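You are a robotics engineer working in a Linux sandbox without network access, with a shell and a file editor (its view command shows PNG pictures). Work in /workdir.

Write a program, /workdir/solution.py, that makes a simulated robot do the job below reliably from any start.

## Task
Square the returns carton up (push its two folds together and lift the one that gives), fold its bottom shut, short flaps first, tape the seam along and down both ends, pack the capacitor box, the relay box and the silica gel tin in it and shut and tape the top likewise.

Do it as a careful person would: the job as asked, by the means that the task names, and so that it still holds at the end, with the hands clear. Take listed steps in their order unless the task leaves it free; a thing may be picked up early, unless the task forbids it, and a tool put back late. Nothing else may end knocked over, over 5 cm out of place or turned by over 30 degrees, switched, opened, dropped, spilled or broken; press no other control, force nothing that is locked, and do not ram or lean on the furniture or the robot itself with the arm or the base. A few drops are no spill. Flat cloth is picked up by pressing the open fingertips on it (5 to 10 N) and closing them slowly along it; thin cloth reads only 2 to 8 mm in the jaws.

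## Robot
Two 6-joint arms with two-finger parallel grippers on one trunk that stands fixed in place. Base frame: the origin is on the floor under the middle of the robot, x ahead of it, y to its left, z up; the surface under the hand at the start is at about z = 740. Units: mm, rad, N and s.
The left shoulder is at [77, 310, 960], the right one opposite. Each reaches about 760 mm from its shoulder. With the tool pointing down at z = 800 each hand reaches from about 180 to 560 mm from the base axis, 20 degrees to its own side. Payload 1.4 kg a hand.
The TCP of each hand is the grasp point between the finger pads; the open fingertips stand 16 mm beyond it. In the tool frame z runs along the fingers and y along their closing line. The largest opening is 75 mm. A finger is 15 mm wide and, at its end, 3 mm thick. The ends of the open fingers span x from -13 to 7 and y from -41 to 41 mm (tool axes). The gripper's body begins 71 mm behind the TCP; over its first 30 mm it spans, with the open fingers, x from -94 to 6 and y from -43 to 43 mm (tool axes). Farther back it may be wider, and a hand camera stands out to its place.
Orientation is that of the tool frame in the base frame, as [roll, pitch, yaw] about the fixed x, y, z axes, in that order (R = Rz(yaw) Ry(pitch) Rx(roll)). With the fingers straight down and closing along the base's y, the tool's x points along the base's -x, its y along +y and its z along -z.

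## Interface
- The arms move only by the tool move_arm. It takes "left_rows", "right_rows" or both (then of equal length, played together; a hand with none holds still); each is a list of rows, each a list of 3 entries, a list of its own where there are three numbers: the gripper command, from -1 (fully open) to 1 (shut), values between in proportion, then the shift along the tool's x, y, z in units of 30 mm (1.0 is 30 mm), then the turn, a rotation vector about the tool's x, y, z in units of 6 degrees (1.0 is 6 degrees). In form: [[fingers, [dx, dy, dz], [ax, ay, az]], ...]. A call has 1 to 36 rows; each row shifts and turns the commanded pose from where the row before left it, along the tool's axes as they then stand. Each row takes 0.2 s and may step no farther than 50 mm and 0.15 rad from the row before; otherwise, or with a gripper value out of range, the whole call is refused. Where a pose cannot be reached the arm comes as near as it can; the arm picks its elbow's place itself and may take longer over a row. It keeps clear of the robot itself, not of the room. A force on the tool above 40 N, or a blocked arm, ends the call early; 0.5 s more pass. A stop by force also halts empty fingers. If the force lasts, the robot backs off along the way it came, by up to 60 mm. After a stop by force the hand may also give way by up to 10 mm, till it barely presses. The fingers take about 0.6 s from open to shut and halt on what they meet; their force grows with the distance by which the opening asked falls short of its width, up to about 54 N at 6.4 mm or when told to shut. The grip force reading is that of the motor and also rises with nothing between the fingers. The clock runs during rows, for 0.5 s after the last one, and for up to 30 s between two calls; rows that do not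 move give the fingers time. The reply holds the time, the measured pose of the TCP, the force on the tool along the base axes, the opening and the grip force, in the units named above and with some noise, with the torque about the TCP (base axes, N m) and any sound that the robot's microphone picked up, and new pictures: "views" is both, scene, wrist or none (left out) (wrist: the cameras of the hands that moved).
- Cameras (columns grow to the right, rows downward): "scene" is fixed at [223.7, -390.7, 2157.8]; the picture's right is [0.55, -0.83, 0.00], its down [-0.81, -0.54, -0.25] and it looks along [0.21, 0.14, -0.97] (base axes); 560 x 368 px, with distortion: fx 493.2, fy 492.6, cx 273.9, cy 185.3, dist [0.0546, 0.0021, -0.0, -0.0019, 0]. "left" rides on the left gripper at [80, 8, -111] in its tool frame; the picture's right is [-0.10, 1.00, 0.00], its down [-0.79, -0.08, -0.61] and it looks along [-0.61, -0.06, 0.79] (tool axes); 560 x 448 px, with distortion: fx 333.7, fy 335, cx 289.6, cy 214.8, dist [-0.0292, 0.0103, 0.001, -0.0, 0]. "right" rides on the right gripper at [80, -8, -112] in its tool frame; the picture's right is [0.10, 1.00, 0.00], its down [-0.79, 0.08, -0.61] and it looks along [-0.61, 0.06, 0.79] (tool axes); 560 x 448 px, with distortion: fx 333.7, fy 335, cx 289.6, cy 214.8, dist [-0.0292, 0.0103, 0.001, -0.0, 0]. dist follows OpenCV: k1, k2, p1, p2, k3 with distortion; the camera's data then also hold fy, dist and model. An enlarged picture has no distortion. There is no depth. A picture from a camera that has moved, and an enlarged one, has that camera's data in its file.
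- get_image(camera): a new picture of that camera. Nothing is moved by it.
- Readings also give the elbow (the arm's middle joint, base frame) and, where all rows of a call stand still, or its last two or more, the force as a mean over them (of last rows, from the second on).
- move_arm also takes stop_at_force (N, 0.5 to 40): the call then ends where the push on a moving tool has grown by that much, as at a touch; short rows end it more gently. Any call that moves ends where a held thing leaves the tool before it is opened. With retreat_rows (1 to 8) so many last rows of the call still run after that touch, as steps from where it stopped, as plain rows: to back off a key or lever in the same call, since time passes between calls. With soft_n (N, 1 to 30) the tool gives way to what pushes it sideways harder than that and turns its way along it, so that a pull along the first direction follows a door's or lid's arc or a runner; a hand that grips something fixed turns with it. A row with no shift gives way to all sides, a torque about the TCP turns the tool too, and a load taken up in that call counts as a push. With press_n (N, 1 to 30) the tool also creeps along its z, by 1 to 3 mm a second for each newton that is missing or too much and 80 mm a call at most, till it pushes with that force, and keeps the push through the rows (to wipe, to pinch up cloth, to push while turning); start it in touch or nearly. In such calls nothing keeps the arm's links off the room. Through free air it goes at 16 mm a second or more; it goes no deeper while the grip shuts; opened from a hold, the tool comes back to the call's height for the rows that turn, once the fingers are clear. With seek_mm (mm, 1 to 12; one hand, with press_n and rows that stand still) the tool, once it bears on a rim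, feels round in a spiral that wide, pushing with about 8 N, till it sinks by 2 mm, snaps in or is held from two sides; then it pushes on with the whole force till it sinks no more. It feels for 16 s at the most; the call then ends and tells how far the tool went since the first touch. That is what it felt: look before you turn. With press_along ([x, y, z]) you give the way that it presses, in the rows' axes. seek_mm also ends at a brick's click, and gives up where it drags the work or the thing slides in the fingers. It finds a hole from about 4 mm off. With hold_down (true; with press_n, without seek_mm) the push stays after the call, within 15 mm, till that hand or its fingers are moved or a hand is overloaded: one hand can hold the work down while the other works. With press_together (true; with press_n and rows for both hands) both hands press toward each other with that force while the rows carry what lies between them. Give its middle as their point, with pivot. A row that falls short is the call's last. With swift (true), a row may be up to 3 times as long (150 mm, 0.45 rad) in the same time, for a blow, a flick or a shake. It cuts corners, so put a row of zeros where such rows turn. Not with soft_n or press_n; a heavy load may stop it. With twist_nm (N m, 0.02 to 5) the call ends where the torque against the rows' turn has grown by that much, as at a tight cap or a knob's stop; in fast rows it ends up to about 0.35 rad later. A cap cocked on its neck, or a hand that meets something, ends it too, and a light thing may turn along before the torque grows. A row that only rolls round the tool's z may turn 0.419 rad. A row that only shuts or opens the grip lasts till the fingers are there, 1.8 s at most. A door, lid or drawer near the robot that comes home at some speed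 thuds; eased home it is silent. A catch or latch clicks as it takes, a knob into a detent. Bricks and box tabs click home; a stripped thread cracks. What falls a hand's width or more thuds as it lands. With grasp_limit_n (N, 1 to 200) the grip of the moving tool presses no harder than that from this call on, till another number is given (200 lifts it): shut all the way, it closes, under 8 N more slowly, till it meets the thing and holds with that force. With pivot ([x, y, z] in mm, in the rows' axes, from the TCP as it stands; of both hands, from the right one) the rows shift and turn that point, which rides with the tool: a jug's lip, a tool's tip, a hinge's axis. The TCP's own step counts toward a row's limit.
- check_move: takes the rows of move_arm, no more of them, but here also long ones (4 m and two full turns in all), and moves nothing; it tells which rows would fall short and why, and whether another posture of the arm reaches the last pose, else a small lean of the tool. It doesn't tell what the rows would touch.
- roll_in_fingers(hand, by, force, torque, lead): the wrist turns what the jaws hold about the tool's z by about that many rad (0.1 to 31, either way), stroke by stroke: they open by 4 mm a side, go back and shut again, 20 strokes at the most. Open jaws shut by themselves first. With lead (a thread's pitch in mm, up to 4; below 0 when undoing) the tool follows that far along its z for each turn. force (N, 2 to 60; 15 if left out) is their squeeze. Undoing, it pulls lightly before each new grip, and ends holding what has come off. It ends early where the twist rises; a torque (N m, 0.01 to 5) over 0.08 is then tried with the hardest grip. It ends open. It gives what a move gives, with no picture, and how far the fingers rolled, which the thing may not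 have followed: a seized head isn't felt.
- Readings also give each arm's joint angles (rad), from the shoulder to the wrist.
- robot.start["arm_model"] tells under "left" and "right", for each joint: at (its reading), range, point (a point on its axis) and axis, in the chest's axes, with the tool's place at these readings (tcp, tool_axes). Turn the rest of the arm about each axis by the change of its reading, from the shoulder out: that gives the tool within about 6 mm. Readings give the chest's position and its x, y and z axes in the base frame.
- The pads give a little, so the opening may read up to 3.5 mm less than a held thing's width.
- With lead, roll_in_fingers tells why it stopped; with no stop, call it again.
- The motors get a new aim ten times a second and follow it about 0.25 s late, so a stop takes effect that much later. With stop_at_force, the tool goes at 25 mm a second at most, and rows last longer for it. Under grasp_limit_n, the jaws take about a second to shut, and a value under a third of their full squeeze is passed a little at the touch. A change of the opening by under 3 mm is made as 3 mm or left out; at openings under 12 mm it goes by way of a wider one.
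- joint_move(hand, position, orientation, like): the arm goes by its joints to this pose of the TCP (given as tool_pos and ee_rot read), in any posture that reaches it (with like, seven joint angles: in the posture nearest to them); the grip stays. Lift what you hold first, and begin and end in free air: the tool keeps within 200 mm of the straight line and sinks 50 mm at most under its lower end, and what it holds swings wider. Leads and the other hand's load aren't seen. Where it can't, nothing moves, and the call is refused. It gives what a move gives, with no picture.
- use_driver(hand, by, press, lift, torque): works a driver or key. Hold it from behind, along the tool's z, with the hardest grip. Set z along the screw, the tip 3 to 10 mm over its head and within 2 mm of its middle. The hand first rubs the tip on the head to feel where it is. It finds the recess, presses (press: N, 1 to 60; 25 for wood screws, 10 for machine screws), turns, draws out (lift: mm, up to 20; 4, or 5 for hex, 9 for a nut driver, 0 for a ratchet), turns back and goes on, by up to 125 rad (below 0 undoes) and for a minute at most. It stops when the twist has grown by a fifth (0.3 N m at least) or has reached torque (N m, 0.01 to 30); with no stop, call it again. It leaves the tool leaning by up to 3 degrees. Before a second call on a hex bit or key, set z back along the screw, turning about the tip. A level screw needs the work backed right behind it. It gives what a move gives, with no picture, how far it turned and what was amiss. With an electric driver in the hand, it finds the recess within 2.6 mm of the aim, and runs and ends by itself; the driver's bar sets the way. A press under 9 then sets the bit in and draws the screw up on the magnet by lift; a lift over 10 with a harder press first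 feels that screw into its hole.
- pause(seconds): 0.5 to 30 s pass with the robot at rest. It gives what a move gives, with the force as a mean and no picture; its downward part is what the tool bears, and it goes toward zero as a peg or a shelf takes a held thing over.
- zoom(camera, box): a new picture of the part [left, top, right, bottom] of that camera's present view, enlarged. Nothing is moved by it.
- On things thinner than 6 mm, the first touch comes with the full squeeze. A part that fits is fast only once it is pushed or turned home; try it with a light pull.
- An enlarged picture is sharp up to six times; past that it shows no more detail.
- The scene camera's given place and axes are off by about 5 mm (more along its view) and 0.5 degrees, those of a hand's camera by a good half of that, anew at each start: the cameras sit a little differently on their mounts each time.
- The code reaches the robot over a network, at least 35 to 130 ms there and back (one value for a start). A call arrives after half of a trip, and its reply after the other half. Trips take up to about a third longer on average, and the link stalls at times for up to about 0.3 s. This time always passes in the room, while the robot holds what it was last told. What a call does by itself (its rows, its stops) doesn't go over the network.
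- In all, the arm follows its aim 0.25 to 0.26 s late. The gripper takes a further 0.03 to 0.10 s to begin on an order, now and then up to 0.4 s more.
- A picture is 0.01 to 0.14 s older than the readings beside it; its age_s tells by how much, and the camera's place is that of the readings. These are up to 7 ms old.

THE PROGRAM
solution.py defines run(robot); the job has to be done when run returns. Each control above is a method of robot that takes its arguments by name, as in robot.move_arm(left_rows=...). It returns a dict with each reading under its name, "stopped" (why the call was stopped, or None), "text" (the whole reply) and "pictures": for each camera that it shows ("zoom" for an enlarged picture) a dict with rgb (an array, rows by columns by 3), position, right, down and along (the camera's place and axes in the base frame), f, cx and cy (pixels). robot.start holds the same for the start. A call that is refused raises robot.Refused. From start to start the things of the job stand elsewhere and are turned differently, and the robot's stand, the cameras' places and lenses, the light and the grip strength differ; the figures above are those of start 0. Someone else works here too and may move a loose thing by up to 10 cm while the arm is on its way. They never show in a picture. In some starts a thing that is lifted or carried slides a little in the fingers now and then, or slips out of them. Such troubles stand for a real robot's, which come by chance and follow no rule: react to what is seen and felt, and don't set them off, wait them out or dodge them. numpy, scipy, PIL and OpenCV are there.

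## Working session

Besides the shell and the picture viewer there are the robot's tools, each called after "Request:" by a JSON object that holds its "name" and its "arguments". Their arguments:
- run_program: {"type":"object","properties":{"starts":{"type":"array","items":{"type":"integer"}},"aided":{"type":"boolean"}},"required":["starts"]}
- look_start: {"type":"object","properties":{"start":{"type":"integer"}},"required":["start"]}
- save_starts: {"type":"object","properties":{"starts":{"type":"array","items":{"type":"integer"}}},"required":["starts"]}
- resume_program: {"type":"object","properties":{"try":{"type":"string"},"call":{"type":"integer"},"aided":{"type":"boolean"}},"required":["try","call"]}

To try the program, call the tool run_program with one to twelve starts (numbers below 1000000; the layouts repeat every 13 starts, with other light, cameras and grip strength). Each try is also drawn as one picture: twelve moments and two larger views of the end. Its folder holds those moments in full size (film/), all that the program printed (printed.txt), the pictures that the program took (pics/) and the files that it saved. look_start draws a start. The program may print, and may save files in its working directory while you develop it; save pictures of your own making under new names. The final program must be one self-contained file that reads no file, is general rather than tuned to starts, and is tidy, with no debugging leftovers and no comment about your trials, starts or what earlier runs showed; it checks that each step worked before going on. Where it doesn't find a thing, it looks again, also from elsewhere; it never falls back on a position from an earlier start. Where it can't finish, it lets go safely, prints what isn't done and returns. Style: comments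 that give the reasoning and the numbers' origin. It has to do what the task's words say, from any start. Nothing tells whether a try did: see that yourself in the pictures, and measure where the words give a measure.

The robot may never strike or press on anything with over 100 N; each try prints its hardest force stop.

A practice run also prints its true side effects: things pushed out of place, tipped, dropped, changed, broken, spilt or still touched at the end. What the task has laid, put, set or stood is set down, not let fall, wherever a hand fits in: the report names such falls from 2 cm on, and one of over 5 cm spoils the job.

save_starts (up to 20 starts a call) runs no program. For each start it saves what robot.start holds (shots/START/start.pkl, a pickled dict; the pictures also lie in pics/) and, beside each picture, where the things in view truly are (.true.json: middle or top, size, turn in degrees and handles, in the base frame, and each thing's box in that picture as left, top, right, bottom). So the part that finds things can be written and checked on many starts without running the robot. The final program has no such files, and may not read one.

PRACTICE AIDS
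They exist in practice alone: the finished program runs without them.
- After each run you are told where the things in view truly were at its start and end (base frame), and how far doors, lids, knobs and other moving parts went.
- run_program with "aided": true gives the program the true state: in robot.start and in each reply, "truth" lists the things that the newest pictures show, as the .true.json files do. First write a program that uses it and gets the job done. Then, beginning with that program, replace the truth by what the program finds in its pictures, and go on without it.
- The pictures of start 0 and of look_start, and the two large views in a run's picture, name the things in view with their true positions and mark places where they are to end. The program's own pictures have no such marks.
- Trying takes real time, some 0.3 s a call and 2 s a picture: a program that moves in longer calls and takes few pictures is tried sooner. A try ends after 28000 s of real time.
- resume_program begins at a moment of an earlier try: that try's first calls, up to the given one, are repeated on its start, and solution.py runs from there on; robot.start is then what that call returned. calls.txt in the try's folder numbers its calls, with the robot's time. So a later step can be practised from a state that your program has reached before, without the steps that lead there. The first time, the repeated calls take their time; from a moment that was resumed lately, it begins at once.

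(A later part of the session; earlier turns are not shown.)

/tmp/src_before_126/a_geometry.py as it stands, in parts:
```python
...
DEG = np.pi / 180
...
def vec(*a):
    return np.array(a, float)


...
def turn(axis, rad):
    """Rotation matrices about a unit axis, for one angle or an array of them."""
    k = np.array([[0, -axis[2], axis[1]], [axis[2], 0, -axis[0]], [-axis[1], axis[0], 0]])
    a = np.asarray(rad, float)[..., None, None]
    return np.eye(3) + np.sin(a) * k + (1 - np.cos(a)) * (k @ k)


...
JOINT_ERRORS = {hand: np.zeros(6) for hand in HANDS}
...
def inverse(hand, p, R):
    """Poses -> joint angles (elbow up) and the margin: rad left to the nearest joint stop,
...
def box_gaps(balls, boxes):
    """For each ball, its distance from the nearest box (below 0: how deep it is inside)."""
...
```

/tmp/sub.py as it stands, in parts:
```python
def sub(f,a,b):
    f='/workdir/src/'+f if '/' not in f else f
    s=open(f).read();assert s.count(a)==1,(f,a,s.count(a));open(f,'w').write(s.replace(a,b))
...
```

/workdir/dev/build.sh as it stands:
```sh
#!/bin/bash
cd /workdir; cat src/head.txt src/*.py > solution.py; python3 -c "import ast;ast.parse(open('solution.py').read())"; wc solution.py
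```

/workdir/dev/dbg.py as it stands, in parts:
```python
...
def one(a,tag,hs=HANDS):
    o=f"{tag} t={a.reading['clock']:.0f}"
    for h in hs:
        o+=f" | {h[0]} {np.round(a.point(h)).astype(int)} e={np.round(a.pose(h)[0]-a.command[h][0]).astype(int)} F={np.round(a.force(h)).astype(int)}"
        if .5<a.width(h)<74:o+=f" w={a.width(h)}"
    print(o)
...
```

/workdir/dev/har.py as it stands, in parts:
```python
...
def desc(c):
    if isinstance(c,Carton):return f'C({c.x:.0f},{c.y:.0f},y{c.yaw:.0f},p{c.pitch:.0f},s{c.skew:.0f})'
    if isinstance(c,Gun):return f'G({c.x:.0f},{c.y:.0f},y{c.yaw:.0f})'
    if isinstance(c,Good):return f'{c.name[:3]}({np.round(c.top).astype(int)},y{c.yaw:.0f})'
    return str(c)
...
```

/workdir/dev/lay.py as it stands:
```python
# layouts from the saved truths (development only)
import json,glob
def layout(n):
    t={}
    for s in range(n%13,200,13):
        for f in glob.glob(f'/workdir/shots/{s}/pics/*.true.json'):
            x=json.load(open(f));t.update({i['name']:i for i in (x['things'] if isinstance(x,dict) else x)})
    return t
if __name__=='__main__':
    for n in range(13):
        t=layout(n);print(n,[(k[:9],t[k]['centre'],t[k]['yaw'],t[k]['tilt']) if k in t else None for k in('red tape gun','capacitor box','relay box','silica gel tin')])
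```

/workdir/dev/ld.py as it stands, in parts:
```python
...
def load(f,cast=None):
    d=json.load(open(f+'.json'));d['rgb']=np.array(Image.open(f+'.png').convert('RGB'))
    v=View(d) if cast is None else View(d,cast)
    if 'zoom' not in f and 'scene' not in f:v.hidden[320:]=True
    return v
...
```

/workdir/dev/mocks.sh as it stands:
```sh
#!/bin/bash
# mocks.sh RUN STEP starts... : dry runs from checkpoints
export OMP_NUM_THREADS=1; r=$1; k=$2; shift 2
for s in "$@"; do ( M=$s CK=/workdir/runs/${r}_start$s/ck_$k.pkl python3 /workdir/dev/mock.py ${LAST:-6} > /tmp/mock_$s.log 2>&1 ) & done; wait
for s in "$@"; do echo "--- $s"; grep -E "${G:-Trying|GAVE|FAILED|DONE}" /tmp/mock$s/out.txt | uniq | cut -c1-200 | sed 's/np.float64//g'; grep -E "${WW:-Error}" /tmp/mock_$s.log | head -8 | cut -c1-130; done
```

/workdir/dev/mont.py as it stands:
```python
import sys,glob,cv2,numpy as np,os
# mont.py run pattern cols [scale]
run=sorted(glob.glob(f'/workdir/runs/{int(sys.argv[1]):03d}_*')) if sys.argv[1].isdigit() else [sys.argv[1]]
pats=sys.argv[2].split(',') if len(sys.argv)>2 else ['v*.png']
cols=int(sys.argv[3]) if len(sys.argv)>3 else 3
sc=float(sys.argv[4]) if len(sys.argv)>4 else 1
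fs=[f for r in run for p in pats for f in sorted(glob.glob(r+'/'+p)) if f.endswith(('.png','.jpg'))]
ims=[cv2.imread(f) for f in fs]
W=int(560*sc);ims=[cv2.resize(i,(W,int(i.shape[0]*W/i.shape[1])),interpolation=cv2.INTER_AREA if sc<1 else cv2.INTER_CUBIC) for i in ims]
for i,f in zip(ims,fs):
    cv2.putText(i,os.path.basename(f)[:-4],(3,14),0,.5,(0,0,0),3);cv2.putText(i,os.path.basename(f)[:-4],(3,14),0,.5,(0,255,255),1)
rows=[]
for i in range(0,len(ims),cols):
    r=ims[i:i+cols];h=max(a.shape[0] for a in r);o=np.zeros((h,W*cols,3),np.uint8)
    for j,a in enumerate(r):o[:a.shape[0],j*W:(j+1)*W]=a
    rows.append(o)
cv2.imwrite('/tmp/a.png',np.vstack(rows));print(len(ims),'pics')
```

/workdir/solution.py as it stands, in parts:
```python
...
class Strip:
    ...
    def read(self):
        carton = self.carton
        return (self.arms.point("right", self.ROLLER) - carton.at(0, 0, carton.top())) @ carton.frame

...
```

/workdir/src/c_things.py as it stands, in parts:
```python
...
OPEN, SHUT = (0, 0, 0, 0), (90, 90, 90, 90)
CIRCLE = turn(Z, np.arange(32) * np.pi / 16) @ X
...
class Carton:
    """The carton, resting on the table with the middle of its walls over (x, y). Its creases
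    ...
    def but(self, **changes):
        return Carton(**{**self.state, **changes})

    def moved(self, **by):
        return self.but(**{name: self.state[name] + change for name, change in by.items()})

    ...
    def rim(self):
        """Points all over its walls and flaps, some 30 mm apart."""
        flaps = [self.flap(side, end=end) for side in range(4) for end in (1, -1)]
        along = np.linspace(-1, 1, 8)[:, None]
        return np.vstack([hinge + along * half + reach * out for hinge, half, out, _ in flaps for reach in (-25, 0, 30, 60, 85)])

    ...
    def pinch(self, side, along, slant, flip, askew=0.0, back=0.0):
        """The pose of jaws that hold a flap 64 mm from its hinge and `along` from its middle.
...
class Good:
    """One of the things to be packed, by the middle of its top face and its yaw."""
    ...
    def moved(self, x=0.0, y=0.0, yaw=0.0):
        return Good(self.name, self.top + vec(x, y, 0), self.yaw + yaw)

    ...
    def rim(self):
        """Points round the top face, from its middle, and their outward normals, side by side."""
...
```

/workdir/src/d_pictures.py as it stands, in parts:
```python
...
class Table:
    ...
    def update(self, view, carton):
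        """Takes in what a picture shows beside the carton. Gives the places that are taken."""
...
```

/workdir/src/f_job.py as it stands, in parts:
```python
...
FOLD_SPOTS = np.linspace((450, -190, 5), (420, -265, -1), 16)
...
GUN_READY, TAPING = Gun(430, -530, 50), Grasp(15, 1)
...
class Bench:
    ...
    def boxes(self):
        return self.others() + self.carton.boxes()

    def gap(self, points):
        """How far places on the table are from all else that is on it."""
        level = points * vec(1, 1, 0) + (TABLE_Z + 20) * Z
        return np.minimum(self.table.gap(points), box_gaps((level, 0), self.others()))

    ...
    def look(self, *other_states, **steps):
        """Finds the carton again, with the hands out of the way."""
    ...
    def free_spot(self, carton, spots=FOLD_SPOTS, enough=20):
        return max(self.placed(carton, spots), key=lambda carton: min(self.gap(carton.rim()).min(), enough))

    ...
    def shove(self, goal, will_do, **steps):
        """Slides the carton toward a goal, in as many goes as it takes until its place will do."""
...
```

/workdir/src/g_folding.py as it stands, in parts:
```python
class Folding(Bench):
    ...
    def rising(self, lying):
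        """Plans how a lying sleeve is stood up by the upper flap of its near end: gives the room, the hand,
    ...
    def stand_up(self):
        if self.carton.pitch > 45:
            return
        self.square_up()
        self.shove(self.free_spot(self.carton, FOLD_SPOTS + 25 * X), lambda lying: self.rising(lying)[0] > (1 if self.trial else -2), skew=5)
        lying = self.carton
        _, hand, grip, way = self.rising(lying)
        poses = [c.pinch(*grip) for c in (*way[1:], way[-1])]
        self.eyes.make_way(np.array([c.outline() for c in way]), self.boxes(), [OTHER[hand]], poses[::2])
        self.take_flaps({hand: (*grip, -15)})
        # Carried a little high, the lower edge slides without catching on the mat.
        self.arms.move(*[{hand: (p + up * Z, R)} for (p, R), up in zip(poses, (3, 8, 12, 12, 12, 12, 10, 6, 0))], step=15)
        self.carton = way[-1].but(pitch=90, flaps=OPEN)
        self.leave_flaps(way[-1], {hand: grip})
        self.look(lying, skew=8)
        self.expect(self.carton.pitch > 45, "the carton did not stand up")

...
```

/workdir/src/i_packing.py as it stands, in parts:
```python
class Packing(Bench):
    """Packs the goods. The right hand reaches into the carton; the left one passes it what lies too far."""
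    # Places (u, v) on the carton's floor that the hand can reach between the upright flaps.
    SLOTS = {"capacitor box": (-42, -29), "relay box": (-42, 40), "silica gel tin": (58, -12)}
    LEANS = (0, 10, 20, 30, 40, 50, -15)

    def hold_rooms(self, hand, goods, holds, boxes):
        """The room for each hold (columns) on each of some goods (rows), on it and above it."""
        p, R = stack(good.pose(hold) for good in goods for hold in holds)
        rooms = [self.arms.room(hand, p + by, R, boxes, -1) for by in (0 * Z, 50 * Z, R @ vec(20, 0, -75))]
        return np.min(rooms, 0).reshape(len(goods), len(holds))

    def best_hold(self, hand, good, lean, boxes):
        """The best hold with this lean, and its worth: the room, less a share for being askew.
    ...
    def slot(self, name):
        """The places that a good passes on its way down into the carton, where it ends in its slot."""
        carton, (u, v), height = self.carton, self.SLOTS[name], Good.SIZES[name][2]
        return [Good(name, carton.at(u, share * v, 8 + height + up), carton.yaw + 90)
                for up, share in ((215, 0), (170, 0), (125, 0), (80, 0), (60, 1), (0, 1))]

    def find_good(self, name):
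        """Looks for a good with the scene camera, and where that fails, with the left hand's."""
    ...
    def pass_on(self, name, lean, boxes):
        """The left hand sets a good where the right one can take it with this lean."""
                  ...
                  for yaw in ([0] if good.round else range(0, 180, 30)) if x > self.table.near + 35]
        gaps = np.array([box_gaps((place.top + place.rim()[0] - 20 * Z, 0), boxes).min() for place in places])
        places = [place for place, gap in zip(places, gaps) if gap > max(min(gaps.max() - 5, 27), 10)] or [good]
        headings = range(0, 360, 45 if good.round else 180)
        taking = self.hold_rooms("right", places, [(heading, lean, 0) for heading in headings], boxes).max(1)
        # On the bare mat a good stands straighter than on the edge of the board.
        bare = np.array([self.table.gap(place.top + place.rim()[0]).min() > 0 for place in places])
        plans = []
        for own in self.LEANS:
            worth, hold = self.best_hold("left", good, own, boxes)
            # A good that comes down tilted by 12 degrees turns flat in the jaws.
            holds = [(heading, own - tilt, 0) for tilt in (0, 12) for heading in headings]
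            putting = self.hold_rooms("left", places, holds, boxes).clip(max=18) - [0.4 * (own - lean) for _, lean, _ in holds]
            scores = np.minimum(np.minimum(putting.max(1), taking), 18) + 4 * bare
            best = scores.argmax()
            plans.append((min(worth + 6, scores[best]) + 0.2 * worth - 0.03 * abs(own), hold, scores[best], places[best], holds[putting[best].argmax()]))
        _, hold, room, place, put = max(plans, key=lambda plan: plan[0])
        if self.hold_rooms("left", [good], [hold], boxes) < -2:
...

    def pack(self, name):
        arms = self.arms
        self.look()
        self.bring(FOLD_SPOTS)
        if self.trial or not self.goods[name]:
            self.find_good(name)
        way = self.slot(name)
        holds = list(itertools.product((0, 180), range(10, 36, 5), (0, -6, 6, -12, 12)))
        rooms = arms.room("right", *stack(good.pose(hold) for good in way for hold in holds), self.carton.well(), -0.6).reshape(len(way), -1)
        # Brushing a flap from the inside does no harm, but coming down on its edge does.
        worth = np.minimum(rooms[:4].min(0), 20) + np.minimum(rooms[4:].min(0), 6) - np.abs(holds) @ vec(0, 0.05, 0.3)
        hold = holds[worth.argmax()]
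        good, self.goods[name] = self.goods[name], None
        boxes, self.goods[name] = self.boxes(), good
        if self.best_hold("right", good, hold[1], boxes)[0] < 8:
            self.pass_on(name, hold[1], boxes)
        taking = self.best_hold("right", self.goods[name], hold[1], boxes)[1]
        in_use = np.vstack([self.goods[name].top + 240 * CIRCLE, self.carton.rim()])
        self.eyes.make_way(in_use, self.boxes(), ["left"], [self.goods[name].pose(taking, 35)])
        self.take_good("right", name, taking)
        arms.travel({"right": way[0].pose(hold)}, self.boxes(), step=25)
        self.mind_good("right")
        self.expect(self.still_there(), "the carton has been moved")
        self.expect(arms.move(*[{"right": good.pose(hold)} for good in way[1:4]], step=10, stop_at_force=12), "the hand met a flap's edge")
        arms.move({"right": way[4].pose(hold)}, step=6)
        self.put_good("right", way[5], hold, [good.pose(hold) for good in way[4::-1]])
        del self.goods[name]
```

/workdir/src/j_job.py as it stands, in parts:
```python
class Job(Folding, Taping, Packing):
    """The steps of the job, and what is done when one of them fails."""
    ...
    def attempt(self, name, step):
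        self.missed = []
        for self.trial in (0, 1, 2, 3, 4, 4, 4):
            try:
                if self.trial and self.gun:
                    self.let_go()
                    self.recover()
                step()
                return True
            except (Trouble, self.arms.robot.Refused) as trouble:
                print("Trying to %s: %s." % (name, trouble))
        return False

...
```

```bash
cd /workdir; python3 - <<'E'
import glob,os,shutil
os.makedirs('/tmp/m',exist_ok=True)
for f in glob.glob('/tmp/m/*'):os.remove(f)
for s,n in((189,9),(191,3)):
    L=[f for f in sorted(glob.glob(f'runs/136_start{s}/pics/*_left.png'))]
    print(s,[os.path.basename(f)[:3] for f in L[7:]])
    for f in L[7:][-n:][:6]:shutil.copy(f,f'/tmp/m/{s}_{os.path.basename(f)}')
L=sorted(glob.glob('runs/136_start187/pics/*_left.png'));print([os.path.basename(f)[:3] for f in L[7:]])
for f in L[9:15]:shutil.copy(f,f'/tmp/m/187_{os.path.basename(f)}')
E
python3 dev/mont.py /tmp/m '*.png' 5 0.6; tail -75 runs/136_start191/calls.txt | awk '{printf "%s %s %s;",$1,$2,$4}'; ls runs/*_start{17,524,178,163,124,111,176,150,137}/ck_{2,9,10}.pkl 2>/dev/null | tr '\n' ' '; sed -n 99,135p src/b_motion.py
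```

```text
189 ['302', '333', '369', '392', '424', '456', '488', '516', '544']
191 ['313', '345']
['270', '301', '337', '373', '397', '421', '446', '481', '518', '683']
14 pics
358 874.8 joint_move;359 875.9 move_arm;360 875.9 get_image;361 877.2 zoom;362 879.5 move_arm;363 879.6 get_image;364 880.5 zoom;365 885.8 move_arm;366 888.6 move_arm;367 892.3 move_arm;368 897.5 move_arm;369 899.6 pause;370 900.5 move_arm;371 903.7 move_arm;372 904.7 move_arm;373 905.7 move_arm;374 906.5 joint_move;375 909.1 move_arm;376 909.1 zoom;377 910.4 joint_move;378 911.4 move_arm;379 911.4 get_image;380 912.7 zoom;381 914.9 move_arm;382 915.0 get_image;383 915.8 zoom;384 921.0 move_arm;385 923.5 move_arm;386 927.8 move_arm;387 932.9 move_arm;388 935.0 pause;389 936.0 move_arm;390 939.1 move_arm;391 940.1 move_arm;392 941.1 move_arm;393 941.9 joint_move;394 944.5 move_arm;395 944.6 zoom;396 945.8 joint_move;397 946.8 move_arm;398 946.8 get_image;399 948.1 zoom;400 950.3 move_arm;401 950.4 get_image;402 951.2 zoom;403 956.4 move_arm;404 957.8 move_arm;405 962.9 move_arm;406 968.1 move_arm;407 970.2 pause;408 971.2 move_arm;409 974.4 move_arm;410 975.4 move_arm;411 976.4 move_arm;412 977.1 joint_move;413 979.7 move_arm;414 979.8 zoom;415 980.9 joint_move;416 981.9 move_arm;417 982.0 get_image;418 983.3 zoom;419 985.5 move_arm;420 985.5 get_image;421 986.5 zoom;422 991.6 move_arm;423 993.6 move_arm;424 998.2 move_arm;425 1003.4 move_arm;426 1005.5 pause;427 1006.4 move_arm;428 1009.6 move_arm;429 1010.6 move_arm;430 1011.6 move_arm;431 1012.4 joint_move;432 1015.0 move_arm;runs/090_start111/ck_2.pkl runs/101_start124/ck_10.pkl runs/101_start124/ck_2.pkl runs/101_start124/ck_9.pkl runs/102_start137/ck_10.pkl runs/102_start137/ck_2.pkl runs/102_start137/ck_9.pkl runs/119_start163/ck_10.pkl runs/119_start163/ck_2.pkl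 runs/119_start163/ck_9.pkl runs/124_start524/ck_10.pkl runs/124_start524/ck_2.pkl runs/124_start524/ck_9.pkl runs/125_start524/ck_10.pkl runs/125_start524/ck_2.pkl runs/125_start524/ck_9.pkl runs/126_start524/ck_10.pkl runs/126_start524/ck_2.pkl runs/126_start524/ck_9.pkl runs/131_start17/ck_2.pkl     def make_up(self, hand):
        """Makes up for the millimetres by which the soft arm has come to rest beside its aim."""
        short = (self.command[hand][0] - self.pose(hand)[0]) * vec(1, 1, 0)
        if np.linalg.norm(short) > 3:
            self.move({hand: self.shifted(hand, short)}, step=5)

    def land(self, hand, level, drop=50, force=6):
        """Lowers a hand until it meets something at about this level, and gives its fingertips' height."""
        p, R = self.command[hand]
        for share in (1, 1.7, 2.4):
            self.move({hand: (p - drop * Z, R)}, step=2.5, stop_at_force=share * force)
            self.command[hand] = vec(p[0], p[1], self.command[hand][0][2]), R  # a touch leaves it on its line
            if self.point(hand)[2] < level + 9:  # higher up, the joints' friction may have passed for a touch
                break
        return self.point(hand)[2]

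    def room(self, hand, p, R, boxes, grip=None, other=None, pinched=()):
        """How comfortable poses are, in mm: the least of the clearance (the fingertips, which
        are to touch things, aside) and the reach margin, with 0.01 rad counted as 1 mm.
        In a pinch, the fingers are clear of all but the boxes that are pinched."""
        q, spare = inverse(hand, p, R)
        room, within = 100 * spare, spare > 0
        if within.any():
            balls = self.balls(hand, q[within], grip)
            gaps = np.minimum(np.delete(arm_gaps(hand, balls, boxes), [] if pinched else FINGERTIP_BALLS, -1).min(-1),
                              box_gaps(balls, pinched)[:, 2 * len(FINGER_BALLS):].min(-1))
            room[within] = np.minimum(room[within], gaps if other is None else np.minimum(gaps, ball_gap(balls, other) - 10))
        return room

    def least_room(self, hand, poses, boxes, grip=None, other=None):
        return self.room(hand, *stack(poses), boxes, grip, other).min()

    def easiest(self, hand, options, poses, boxes, grip=None, enough=10.0):
        """The first of the options whose poses leave enough room, or else the one that leaves most."""
        return max(options, key=lambda option: min(enough, self.least_room(hand, poses(option), boxes, grip)))

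    def route(self, hand, goal, other, boxes, margin):
```

View /tmp/a.png

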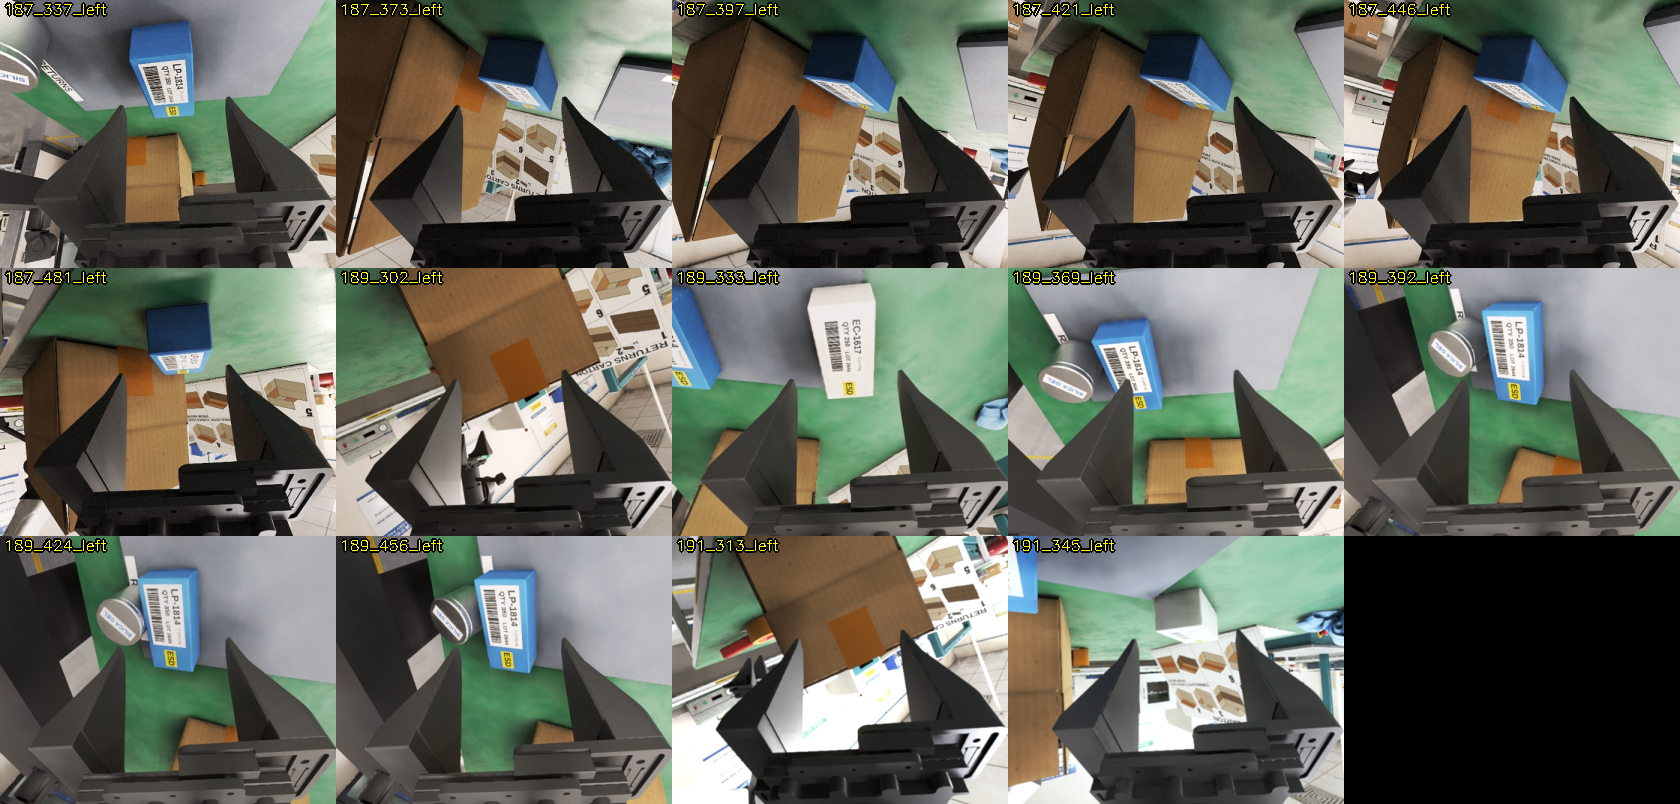

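```bash
cd /workdir; export OMP_NUM_THREADS=1; cat > /tmp/p.py <<'E'
import sys; sys.path.insert(0,'/workdir/dev')
from har import *
def ld(f):
    job=pickle.load(open(f,'rb'))[0];JOINT_ERRORS.update(job.JE);J[0]=job;job.missed=[];job.trial=1;return job
job=ld('runs/133_start178/ck_1.pkl');job.carton=Carton(446,-176,6,under=SHUT);job.gun=GUN_READY
g=Good('capacitor box',vec(655,-40,782),-40);job.goods[g.name]=None;boxes=job.boxes()
print('left',[(l,round(job.best_hold('left',g,l,boxes)[0])) for l in job.LEANS],'right',[(l,round(job.best_hold('right',g,l,boxes)[0])) for l in job.LEANS])
for length in (40,80,130):
  o=[]
  for way in length*CIRCLE[::4]:
    clear = min(box_gaps((g.top + share * way + g.rim()[0] - 15 * Z, 0), boxes).min() for share in (0.5, 1))
    o.append((way[:2].round().astype(int).tolist(),round(clear),round(max(job.best_hold("left", g.moved(*way[:2]), lean, boxes)[0] for lean in (0, 20, 40,50)))))
  print(o)
job=ld('runs/126_start524/ck_2.pkl');job.goods['capacitor box']=Good('capacitor box',vec(499,-38,790),-115)
for x,y in((392,-307),(400,-310),(385,-300)):
    c=Carton(x,y,10,0,65);job.carton=c;print(x,y,round(job.rising(c)[0],1),job.rising(c)[1:3],desc(job.free_spot(c,FOLD_SPOTS+25*X)),desc(job.free_spot(c.but(pitch=90,skew=70))),round(job.gap(c.rim()).min()),job.table.near,desc(job.gun))
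E
timeout 60 python3 /tmp/p.py; python3 - <<'E'
import glob,os,shutil
for f in glob.glob('/tmp/m/*'):os.remove(f)
L=sorted(glob.glob('runs/136_start191/pics/*_scene.png'))[-12:][1::2]
L+=sorted(glob.glob('runs/136_start186/pics/*_zoom.png'))[-12:][::6]
for f in L:shutil.copy(f,f'/tmp/m/{f[14:17]}_{os.path.basename(f)}')
E
python3 dev/mont.py /tmp/m '*.png' 4 0.75
```

```text
left [(0, -69), (10, -75), (20, -57), (30, -40), (40, -22), (50, -3), (-15, -50)] right [(0, -25), (10, -34), (20, -25), (30, -17), (40, -10), (50, -10), (-15, -14)]
[([40, 0], 99, -21), ([28, 28], 97, -9), ([0, 40], 87, 6), ([-28, 28], 66, 8), ([-40, 0], 42, 7), ([-28, -28], 47, -3), ([0, -40], 74, -13), ([28, -28], 91, -22)]
[([80, 0], 118, -39), ([57, 57], 116, -15), ([0, 80], 96, 13), ([-57, 57], 50, 8), ([-80, 0], 11, -9), ([-57, -57], 16, -15), ([0, -80], 70, -24), ([57, -57], 104, -41)]
[([130, 0], 143, -61), ([92, 92], 139, -25), ([0, 130], 101, 15), ([-92, 92], 12, 15), ([-130, 0], -2, -12), ([-92, -92], -1, -14), ([0, -130], 65, -38), ([92, -92], 119, -65)]
392 -307 -1.1 ('right', (2, -25, 15, -1)) C(445,-265,y-1,p0,s65) C(436,-225,y2,p90,s70) 30 224.0 G(444,-697,y10)
400 -310 3.0 ('right', (2, -25, 15, -1)) C(445,-265,y-1,p0,s65) C(436,-225,y2,p90,s70) 33 224.0 G(444,-697,y10)
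385 -300 -1.9 ('right', (2, -50, 15, -1)) C(445,-265,y-1,p0,s65) C(436,-225,y2,p90,s70) 25 224.0 G(444,-697,y10)
8 pics
```

View /tmp/a.png

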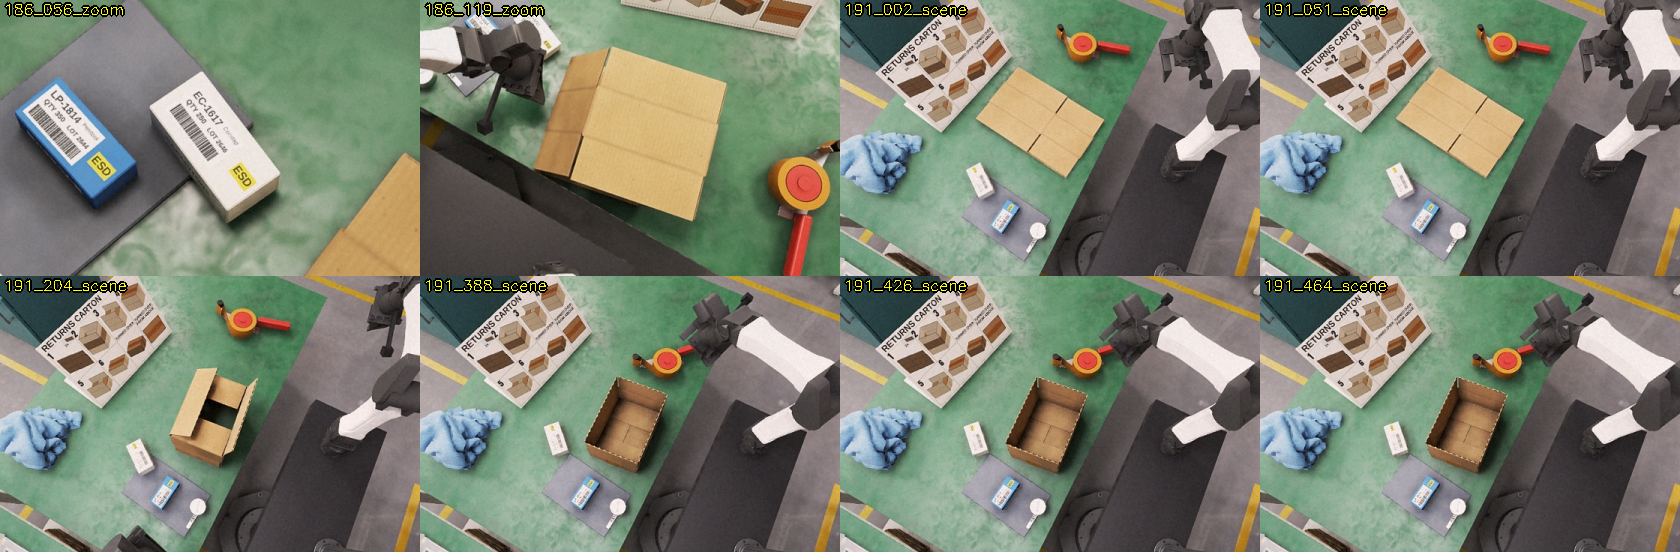

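```bash
cd /workdir; export OMP_NUM_THREADS=1; cat > /tmp/e.py <<'E'
import sys; sys.path.insert(0,'dev')
from sub import *
sub('g_folding.py','''        self.shove(self.free_spot(self.carton, FOLD_SPOTS + 25 * X), lambda lying: self.rising(lying)[0] > (1 if self.trial else -2), skew=5)
''','''        # After one failure more room is sought. Where that is not to be had, ever less has to do.
        least = (-2, 1, -4, -7, -10)[self.trial]
        self.shove(self.free_spot(self.carton, FOLD_SPOTS + 25 * X), lambda lying: self.rising(lying)[0] > least, skew=5)
''')
sub('i_packing.py','''        for own in self.LEANS:
''','''        for own in self.LEANS + (58, 66) * (self.trial > 1):  # as a last resort, a nearly level hand reaches farther
''')
sub('i_packing.py','''    def pack(self, name):
        arms = self.arms
        self.look()''','''    def in_the_way(self, name):
        """Those of the later goods that stand where a finger, 15 mm wide, has to go beside this one."""
        good, names = self.goods[name], list(Good.SIZES)
        fingers = good.top - 20 * Z + np.outer((-39, 39), turn(Z, good.yaw * DEG) @ Y)
        later = [self.goods[other] for other in names[names.index(name) + 1:] if self.goods.get(other)]
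        return [other.name for other in later if box_gaps((fingers, 0), other.boxes()).min() < 8]

    def pack(self, name):
        if name not in self.goods:  # it was in the way of an earlier one
            return
        arms = self.arms
        self.look()''')
sub('i_packing.py','''            self.find_good(name)
        way = self.slot(name)''','''            self.find_good(name)
        for other in self.in_the_way(name) if self.trial % 2 else ():
            self.pack(other)
        way = self.slot(name)''')
sub('j_job.py','for self.trial in (0, 1, 2, 3, 4, 4, 4):','for self.trial in (0, 1, 2, 3, 4, 4, 4, 3, 4):')
E
python3 /tmp/e.py; cat > /tmp/p.py <<'E'
import sys; sys.path.insert(0,'/workdir/dev')
from har import *
def ld(f):
    job=pickle.load(open(f,'rb'))[0];JOINT_ERRORS.update(job.JE);J[0]=job;job.missed=[];job.trial=2;return job
job=ld('runs/133_start178/ck_1.pkl');job.carton=Carton(446,-176,6,under=SHUT);job.gun=GUN_READY
g=Good('capacitor box',vec(655,-40,782),-40);job.goods[g.name]=None;boxes=job.boxes();job.goods[g.name]=g
print([(l,job.best_hold('left',g,l,boxes)) for l in (58,66)])
class Stop(Exception):pass
def tg(s,hand,name,hold):
    f=sys._getframe(1).f_locals;print('take',hand,name,hold,'room',f.get('room'),desc(f.get('place')),f.get('put'));raise Stop
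Job.take_good=tg;Job.draw_out=lambda *a:print('draw');Job.bring=lambda *a:print('bring')
try:job.pass_on(g.name,20,boxes)
except (Stop,Trouble) as e:print(repr(e))
job.goods={'relay box':Good('relay box',vec(330,120,784),-80),'silica gel tin':Good('silica gel tin',vec(268,112,795),0)}
print(job.in_the_way('relay box'),job.in_the_way('silica gel tin'))
job.goods['silica gel tin']=Good('silica gel tin',vec(235,112,795),0);print(job.in_the_way('relay box'))
job.goods['silica gel tin']=None;print(job.in_the_way('relay box'))
job=ld('runs/126_start524/ck_2.pkl');job.goods['capacitor box']=Good('capacitor box',vec(499,-38,790),-115)
for x,y in((385,-300),(380,-310)):
    c=Carton(x,y,10,0,65);job.carton=c;r,h,grip,way=job.rising(c)
    print(round(r,1),h,grip,[round(float(inverse(h,*p)[1]),2) for p in [c.pinch(*grip,-15,back=60),c.pinch(*grip,-15)]+[w.pinch(*grip) for w in way[1:]]])
E
timeout 80 python3 /tmp/p.py
```

```text
[(58, (np.float64(-0.8354861618548508), (-12, 58, 0))), (66, (np.float64(-16.747496249789446), (-24, 66, -10)))]
bring
Trouble('there was no room to pass the capacitor box on')
['silica gel tin'] []
[]
[]
-1.9 right (2, -50, 15, -1) [0.12, 0.26, 0.2, 0.43, 0.4, 0.48, 0.61, 0.55, 0.48, 0.44]
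-1.9 right (2, -50, 15, -1) [0.18, 0.26, 0.19, 0.46, 0.41, 0.48, 0.61, 0.55, 0.48, 0.44]
```

```bash
cd /workdir; export OMP_NUM_THREADS=1; sed -i 's/self.LEANS + (58, 66) \* (self.trial > 1):  # as a last resort, a nearly level hand reaches farther/self.LEANS + (54, 58) * (self.trial > 1):  # as a last resort, a flatter hand reaches farther/' src/i_packing.py; python3 - <<'E'
s=open('/tmp/p.py').read().split("job.goods={'relay box'")[0].replace('(58,66)','(54,58)')
s+='''
job.carton=Carton(422,-260,0,under=SHUT);job.goods[g.name]=None;boxes=job.boxes();job.goods[g.name]=g
try:job.pass_on(g.name,20,boxes)
except (Stop,Trouble) as e:print(repr(e))
'''
open('/tmp/p.py','w').write(s)
E
timeout 60 python3 /tmp/p.py; dev/wrap.sh ""; (LAST=17 timeout 200 dev/mocks.sh 126 3 524 2>&1 | tail -4 | cut -c1-200); dev/build.sh; cp solution.py dev/final_v4.py; python3 -c "import ast;ast.parse(open('solution.py').read())"; diff dev/final_v3.py solution.py
```

```text
[(54, (np.float64(-1.2829989748398702), (0, 54, 0))), (58, (np.float64(-0.8354861618548508), (-12, 58, 0)))]
bring
Trouble('there was no room to pass the capacitor box on')
take left capacitor box (-12, 54, 20) room 20.610287966903595 cap([450 -40 786],y0) (0, 54, 0)
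Stop()
--- 524
DONE
  2631  19527 148318 solution.py
1856c1856,1858
<         self.shove(self.free_spot(self.carton, FOLD_SPOTS + 25 * X), lambda lying: self.rising(lying)[0] > (1 if self.trial else -2), skew=5)
---
>         # After one failure more room is sought. Where that is not to be had, ever less has to do.
>         least = (-2, 1, -4, -7, -10)[self.trial]
>         self.shove(self.free_spot(self.carton, FOLD_SPOTS + 25 * X), lambda lying: self.rising(lying)[0] > least, skew=5)
2485c2487
<         for own in self.LEANS:
---
>         for own in self.LEANS + (54, 58) * (self.trial > 1):  # as a last resort, a flatter hand reaches farther
2504a2507,2513
>     def in_the_way(self, name):
>         """Those of the later goods that stand where a finger, 15 mm wide, has to go beside this one."""
>         good, names = self.goods[name], list(Good.SIZES)
>         fingers = good.top - 20 * Z + np.outer((-39, 39), turn(Z, good.yaw * DEG) @ Y)
>         later = [self.goods[other] for other in names[names.index(name) + 1:] if self.goods.get(other)]
>         return [other.name for other in later if box_gaps((fingers, 0), other.boxes()).min() < 8]
> 
2505a2515,2516
>         if name not in self.goods:  # it was in the way of an earlier one
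>             return
2510a2522,2523
>         for other in self.in_the_way(name) if self.trial % 2 else ():
>             self.pack(other)
2596c2609
<         for self.trial in (0, 1, 2, 3, 4, 4, 4):
---
>         for self.trial in (0, 1, 2, 3, 4, 4, 4, 3, 4):
```

Request:
{"name": "run_program", "arguments": {"starts": [196,197,198,199,200,201,202,203,204,205,206,207]}}

```text
start 196: the program ran to its end; ended at 1399 s after 549 calls; force stops 0; side effects: none; picture: runs/137_start196/film.png
truly, at the start (base frame, mm): returns carton middle [414.0, -127.0, 742.0], turned -115.0 degrees; capacitor box middle [470.0, 149.0, 769.0], turned 34.0 degrees; returns carton inside top [374.0, -108.0, 828.0], turned -115.0 degrees; relay box middle [350.0, 190.0, 766.0], turned -103.0 degrees; silica gel tin middle [309.0, 97.0, 768.0], turned 163.0 degrees; returns carton back wall middle [341.0, -281.0, 752.0], turned to 178.0 degrees (shut 90.0, open 0.0); returns carton back bottom flap middle [257.0, -240.0, 752.0], turned to 0.0 degrees (shut 90.0, open 0.0); returns board middle [348.0, 191.0, 744.0], turned -103.0 degrees; returns carton front bottom flap middle [330.0, -87.0, 742.0], turned to 0.0 degrees (shut 90.0, open 0.0); returns carton left wall middle [429.0, -95.0, 749.0], turned to 2.0 degrees (shut 90.0, open 0.0); returns carton back top flap middle [426.0, -321.0, 752.0], turned to 0.0 degrees (shut 90.0, open 0.0); returns carton left bottom flap middle [348.0, -57.0, 749.0], turned to 0.0 degrees (shut 90.0, open 0.0); returns carton front top flap middle [499.0, -168.0, 742.0], turned to 0.0 degrees (shut 90.0, open 0.0); returns carton left top flap middle [511.0, -134.0, 749.0], turned to 0.0 degrees (shut 90.0, open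 0.0); red tape gun middle [379.0, -546.0, 769.0], turned -14.0 degrees
truly, at the end (base frame, mm): returns carton middle [513.0, -108.0, 792.0], turned -53.0 degrees; returns carton left wall middle [371.0, -64.0, 792.0], turned to 88.8 degrees (shut 90.0, open 0.0); returns carton left top flap middle [398.0, -98.0, 839.0], turned to 90.0 degrees (shut 90.0, open 0.0); returns carton left bottom flap middle [398.0, -98.0, 745.0], turned to 89.7 degrees (shut 90.0, open 0.0); returns board middle [348.0, 191.0, 744.0], turned -103.0 degrees; returns carton front top flap middle [478.0, -134.0, 843.0], turned to 90.3 degrees (shut 90.0, open 0.0); returns carton back top flap middle [410.0, -189.0, 843.0], turned to 90.2 degrees (shut 90.0, open 0.0); returns carton front bottom flap middle [478.0, -134.0, 742.0], turned to 90.0 degrees (shut 90.0, open 0.0); returns carton back wall middle [376.0, -214.0, 792.0], turned to 91.2 degrees (shut 90.0, open 0.0); returns carton back bottom flap middle [410.0, -189.0, 742.0], turned to 90.0 degrees (shut 90.0, open 0.0); red tape gun middle [400.0, -558.0, 769.0], turned -13.0 degrees; returns carton right top flap middle [491.0, -225.0, 839.0], turned to 90.0 degrees (shut 90.0, open 0.0); returns carton right wall middle [517.0, -259.0, 792.0], turned to 88.8 degrees (shut 90.0, open 0.0)
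truly, parts that move: returns carton back wall turns from 90 (shut) to 0 (open) degrees: 178 at the start, 48.1 to 178 on the way, 91.2 at the end; returns carton back bottom flap turns from 90 (shut) to 0 (open) degrees: 0 at the start, -10.7 to 90.3 on the way, 90 at the end; returns carton front bottom flap turns from 90 (shut) to 0 (open) degrees: 0 at the start, -25.2 to 90.3 on the way, 90 at the end; returns carton left wall turns from 90 (shut) to 0 (open) degrees: 2 at the start, 2 to 131.9 on the way, 88.8 at the end; returns carton back top flap turns from 90 (shut) to 0 (open) degrees: 0 at the start, -17.4 to 90.3 on the way, 90.2 at the end; returns carton left bottom flap turns from 90 (shut) to 0 (open) degrees: 0 at the start, -19.1 to 122 on the way, 89.7 at the end; returns carton front top flap turns from 90 (shut) to 0 (open) degrees: 0 at the start, -16.7 to 90.3 on the way, 90.3 at the end; returns carton left top flap turns from 90 (shut) to 0 (open) degrees: 0 at the start, -0.4 to 110.5 on the way, 90 at the end
Trying to pack the capacitor box: an arm was stopped on its way.
Trying to pack the silica gel tin: the silica gel tin is not where it was.
The carton is packed and taped.

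start 197: the program ran to its end; ended at 1403 s after 532 calls; force stops 0; side effects: none; picture: runs/137_start197/film.png
truly, at the start (base frame, mm): returns carton middle [487.0, -145.0, 742.0], turned -102.0 degrees; capacitor box middle [422.0, 82.0, 767.0], turned -87.0 degrees; returns carton inside top [443.0, -137.0, 828.0], turned -102.0 degrees; relay box middle [549.0, 168.0, 766.0], turned -68.0 degrees; silica gel tin middle [411.0, 208.0, 770.0], turned -26.0 degrees; returns carton back bottom flap middle [361.0, -293.0, 752.0], turned to 0.0 degrees (shut 90.0, open 0.0); returns carton front bottom flap middle [395.0, -127.0, 742.0], turned to 0.0 degrees (shut 90.0, open 0.0); returns carton left bottom flap middle [406.0, -93.0, 749.0], turned to 0.0 degrees (shut 90.0, open 0.0); returns carton back wall middle [453.0, -312.0, 752.0], turned to 178.0 degrees (shut 90.0, open 0.0); returns carton left wall middle [494.0, -111.0, 749.0], turned to 2.0 degrees (shut 90.0, open 0.0); returns carton back top flap middle [545.0, -331.0, 752.0], turned to 0.0 degrees (shut 90.0, open 0.0); returns carton front top flap middle [579.0, -164.0, 742.0], turned to 0.0 degrees (shut 90.0, open 0.0); returns carton left top flap middle [582.0, -129.0, 749.0], turned to 0.0 degrees (shut 90.0, open 0.0)
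truly, at the end (base frame, mm): returns carton middle [525.0, -130.0, 792.0], turned -53.0 degrees; returns carton left wall middle [383.0, -85.0, 792.0], turned to 88.8 degrees (shut 90.0, open 0.0); returns carton left top flap middle [410.0, -119.0, 839.0], turned to 90.0 degrees (shut 90.0, open 0.0); returns carton left bottom flap middle [410.0, -119.0, 745.0], turned to 89.7 degrees (shut 90.0, open 0.0); returns carton front top flap middle [490.0, -155.0, 843.0], turned to 90.3 degrees (shut 90.0, open 0.0); returns carton front bottom flap middle [490.0, -155.0, 742.0], turned to 90.0 degrees (shut 90.0, open 0.0); returns carton back top flap middle [422.0, -210.0, 843.0], turned to 90.2 degrees (shut 90.0, open 0.0); returns carton back bottom flap middle [422.0, -210.0, 742.0], turned to 90.0 degrees (shut 90.0, open 0.0); returns carton back wall middle [388.0, -236.0, 792.0], turned to 91.2 degrees (shut 90.0, open 0.0); red tape gun middle [520.0, -607.0, 769.0], turned 20.0 degrees; returns board middle [547.0, 168.0, 744.0], turned -68.0 degrees; returns carton right top flap middle [503.0, -246.0, 839.0], turned to 90.0 degrees (shut 90.0, open 0.0); returns carton right wall middle [529.0, -281.0, 792.0], turned to 88.8 degrees (shut 90.0, open 0.0)
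truly, parts that move: returns carton back bottom flap turns from 90 (shut) to 0 (open) degrees: 0 at the start, -10.4 to 90.3 on the way, 90 at the end; returns carton front bottom flap turns from 90 (shut) to 0 (open) degrees: 0 at the start, -26.7 to 90.3 on the way, 90 at the end; returns carton left bottom flap turns from 90 (shut) to 0 (open) degrees: 0 at the start, -19.4 to 120.8 on the way, 89.7 at the end; returns carton back wall turns from 90 (shut) to 0 (open) degrees: 178 at the start, 52.7 to 178 on the way, 91.2 at the end; returns carton left wall turns from 90 (shut) to 0 (open) degrees: 2 at the start, 2 to 127.3 on the way, 88.8 at the end; returns carton back top flap turns from 90 (shut) to 0 (open) degrees: 0 at the start, -19.3 to 90.3 on the way, 90.2 at the end; returns carton front top flap turns from 90 (shut) to 0 (open) degrees: 0 at the start, -18.2 to 90.3 on the way, 90.3 at the end; returns carton left top flap turns from 90 (shut) to 0 (open) degrees: 0 at the start, -1.3 to 114.1 on the way, 90 at the end
The carton is packed and taped.

start 198: the program ran to its end; ended at 1416 s after 521 calls; force stops 0; side effects: none; picture: runs/137_start198/film.png
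truly, at the start (base frame, mm): returns carton middle [476.0, -154.0, 742.0], turned -54.0 degrees; capacitor box middle [585.0, 170.0, 769.0], turned 16.0 degrees; returns carton inside top [440.0, -180.0, 828.0], turned -54.0 degrees; relay box middle [505.0, 101.0, 766.0], turned -76.0 degrees; silica gel tin middle [374.0, 95.0, 771.0], turned 38.0 degrees; returns carton left bottom flap middle [383.0, -178.0, 749.0], turned to 0.0 degrees (shut 90.0, open 0.0); returns carton front bottom flap middle [400.0, -209.0, 742.0], turned to 0.0 degrees (shut 90.0, open 0.0); returns carton left wall middle [456.0, -126.0, 749.0], turned to 2.0 degrees (shut 90.0, open 0.0); returns carton left top flap middle [529.0, -73.0, 749.0], turned to 0.0 degrees (shut 90.0, open 0.0); returns carton front top flap middle [552.0, -99.0, 742.0], turned to 0.0 degrees (shut 90.0, open 0.0); returns carton back bottom flap middle [500.0, -347.0, 752.0], turned to 0.0 degrees (shut 90.0, open 0.0); returns carton back wall middle [576.0, -292.0, 752.0], turned to 178.0 degrees (shut 90.0, open 0.0); returns board middle [503.0, 101.0, 744.0], turned -76.0 degrees; returns carton back top flap middle [652.0, -237.0, 752.0], turned to 0.0 degrees (shut 90.0, open 0.0)
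truly, at the end (base frame, mm): returns carton middle [521.0, -133.0, 792.0], turned -58.0 degrees; returns carton left wall middle [383.0, -75.0, 792.0], turned to 89.8 degrees (shut 90.0, open 0.0); returns carton left top flap middle [405.0, -112.0, 839.0], turned to 90.0 degrees (shut 90.0, open 0.0); returns carton left bottom flap middle [405.0, -112.0, 745.0], turned to 89.7 degrees (shut 90.0, open 0.0); returns board middle [503.0, 101.0, 744.0], turned -76.0 degrees; returns carton front top flap middle [484.0, -156.0, 843.0], turned to 90.3 degrees (shut 90.0, open 0.0); returns carton back top flap middle [410.0, -202.0, 843.0], turned to 90.2 degrees (shut 90.0, open 0.0); returns carton front bottom flap middle [484.0, -156.0, 742.0], turned to 90.0 degrees (shut 90.0, open 0.0); returns carton back bottom flap middle [410.0, -202.0, 742.0], turned to 90.0 degrees (shut 90.0, open 0.0); returns carton back wall middle [373.0, -225.0, 792.0], turned to 90.2 degrees (shut 90.0, open 0.0); red tape gun middle [494.0, -672.0, 769.0], turned -11.0 degrees; returns carton right top flap middle [488.0, -246.0, 839.0], turned to 90.0 degrees (shut 90.0, open 0.0); returns carton right wall middle [511.0, -283.0, 792.0], turned to 89.8 degrees (shut 90.0, open 0.0)
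truly, parts that move: returns carton left bottom flap turns from 90 (shut) to 0 (open) degrees: 0 at the start, -19.5 to 124.4 on the way, 89.7 at the end; returns carton front bottom flap turns from 90 (shut) to 0 (open) degrees: 0 at the start, -25.4 to 90.3 on the way, 90 at the end; returns carton left wall turns from 90 (shut) to 0 (open) degrees: 2 at the start, 2 to 132.6 on the way, 89.8 at the end; returns carton left top flap turns from 90 (shut) to 0 (open) degrees: 0 at the start, 0 to 116.1 on the way, 90 at the end; returns carton front top flap turns from 90 (shut) to 0 (open) degrees: 0 at the start, -16.4 to 90.3 on the way, 90.3 at the end; returns carton back bottom flap turns from 90 (shut) to 0 (open) degrees: 0 at the start, -10.5 to 90.3 on the way, 90 at the end; returns carton back wall turns from 90 (shut) to 0 (open) degrees: 178 at the start, 47.4 to 178 on the way, 90.2 at the end; returns carton back top flap turns from 90 (shut) to 0 (open) degrees: 0 at the start, -17.1 to 90.3 on the way, 90.2 at the end
The carton is packed and taped.

start 199: the program ran to its end; ended at 1323 s after 504 calls; force stops 0; side effects: none; picture: runs/137_start199/film.png
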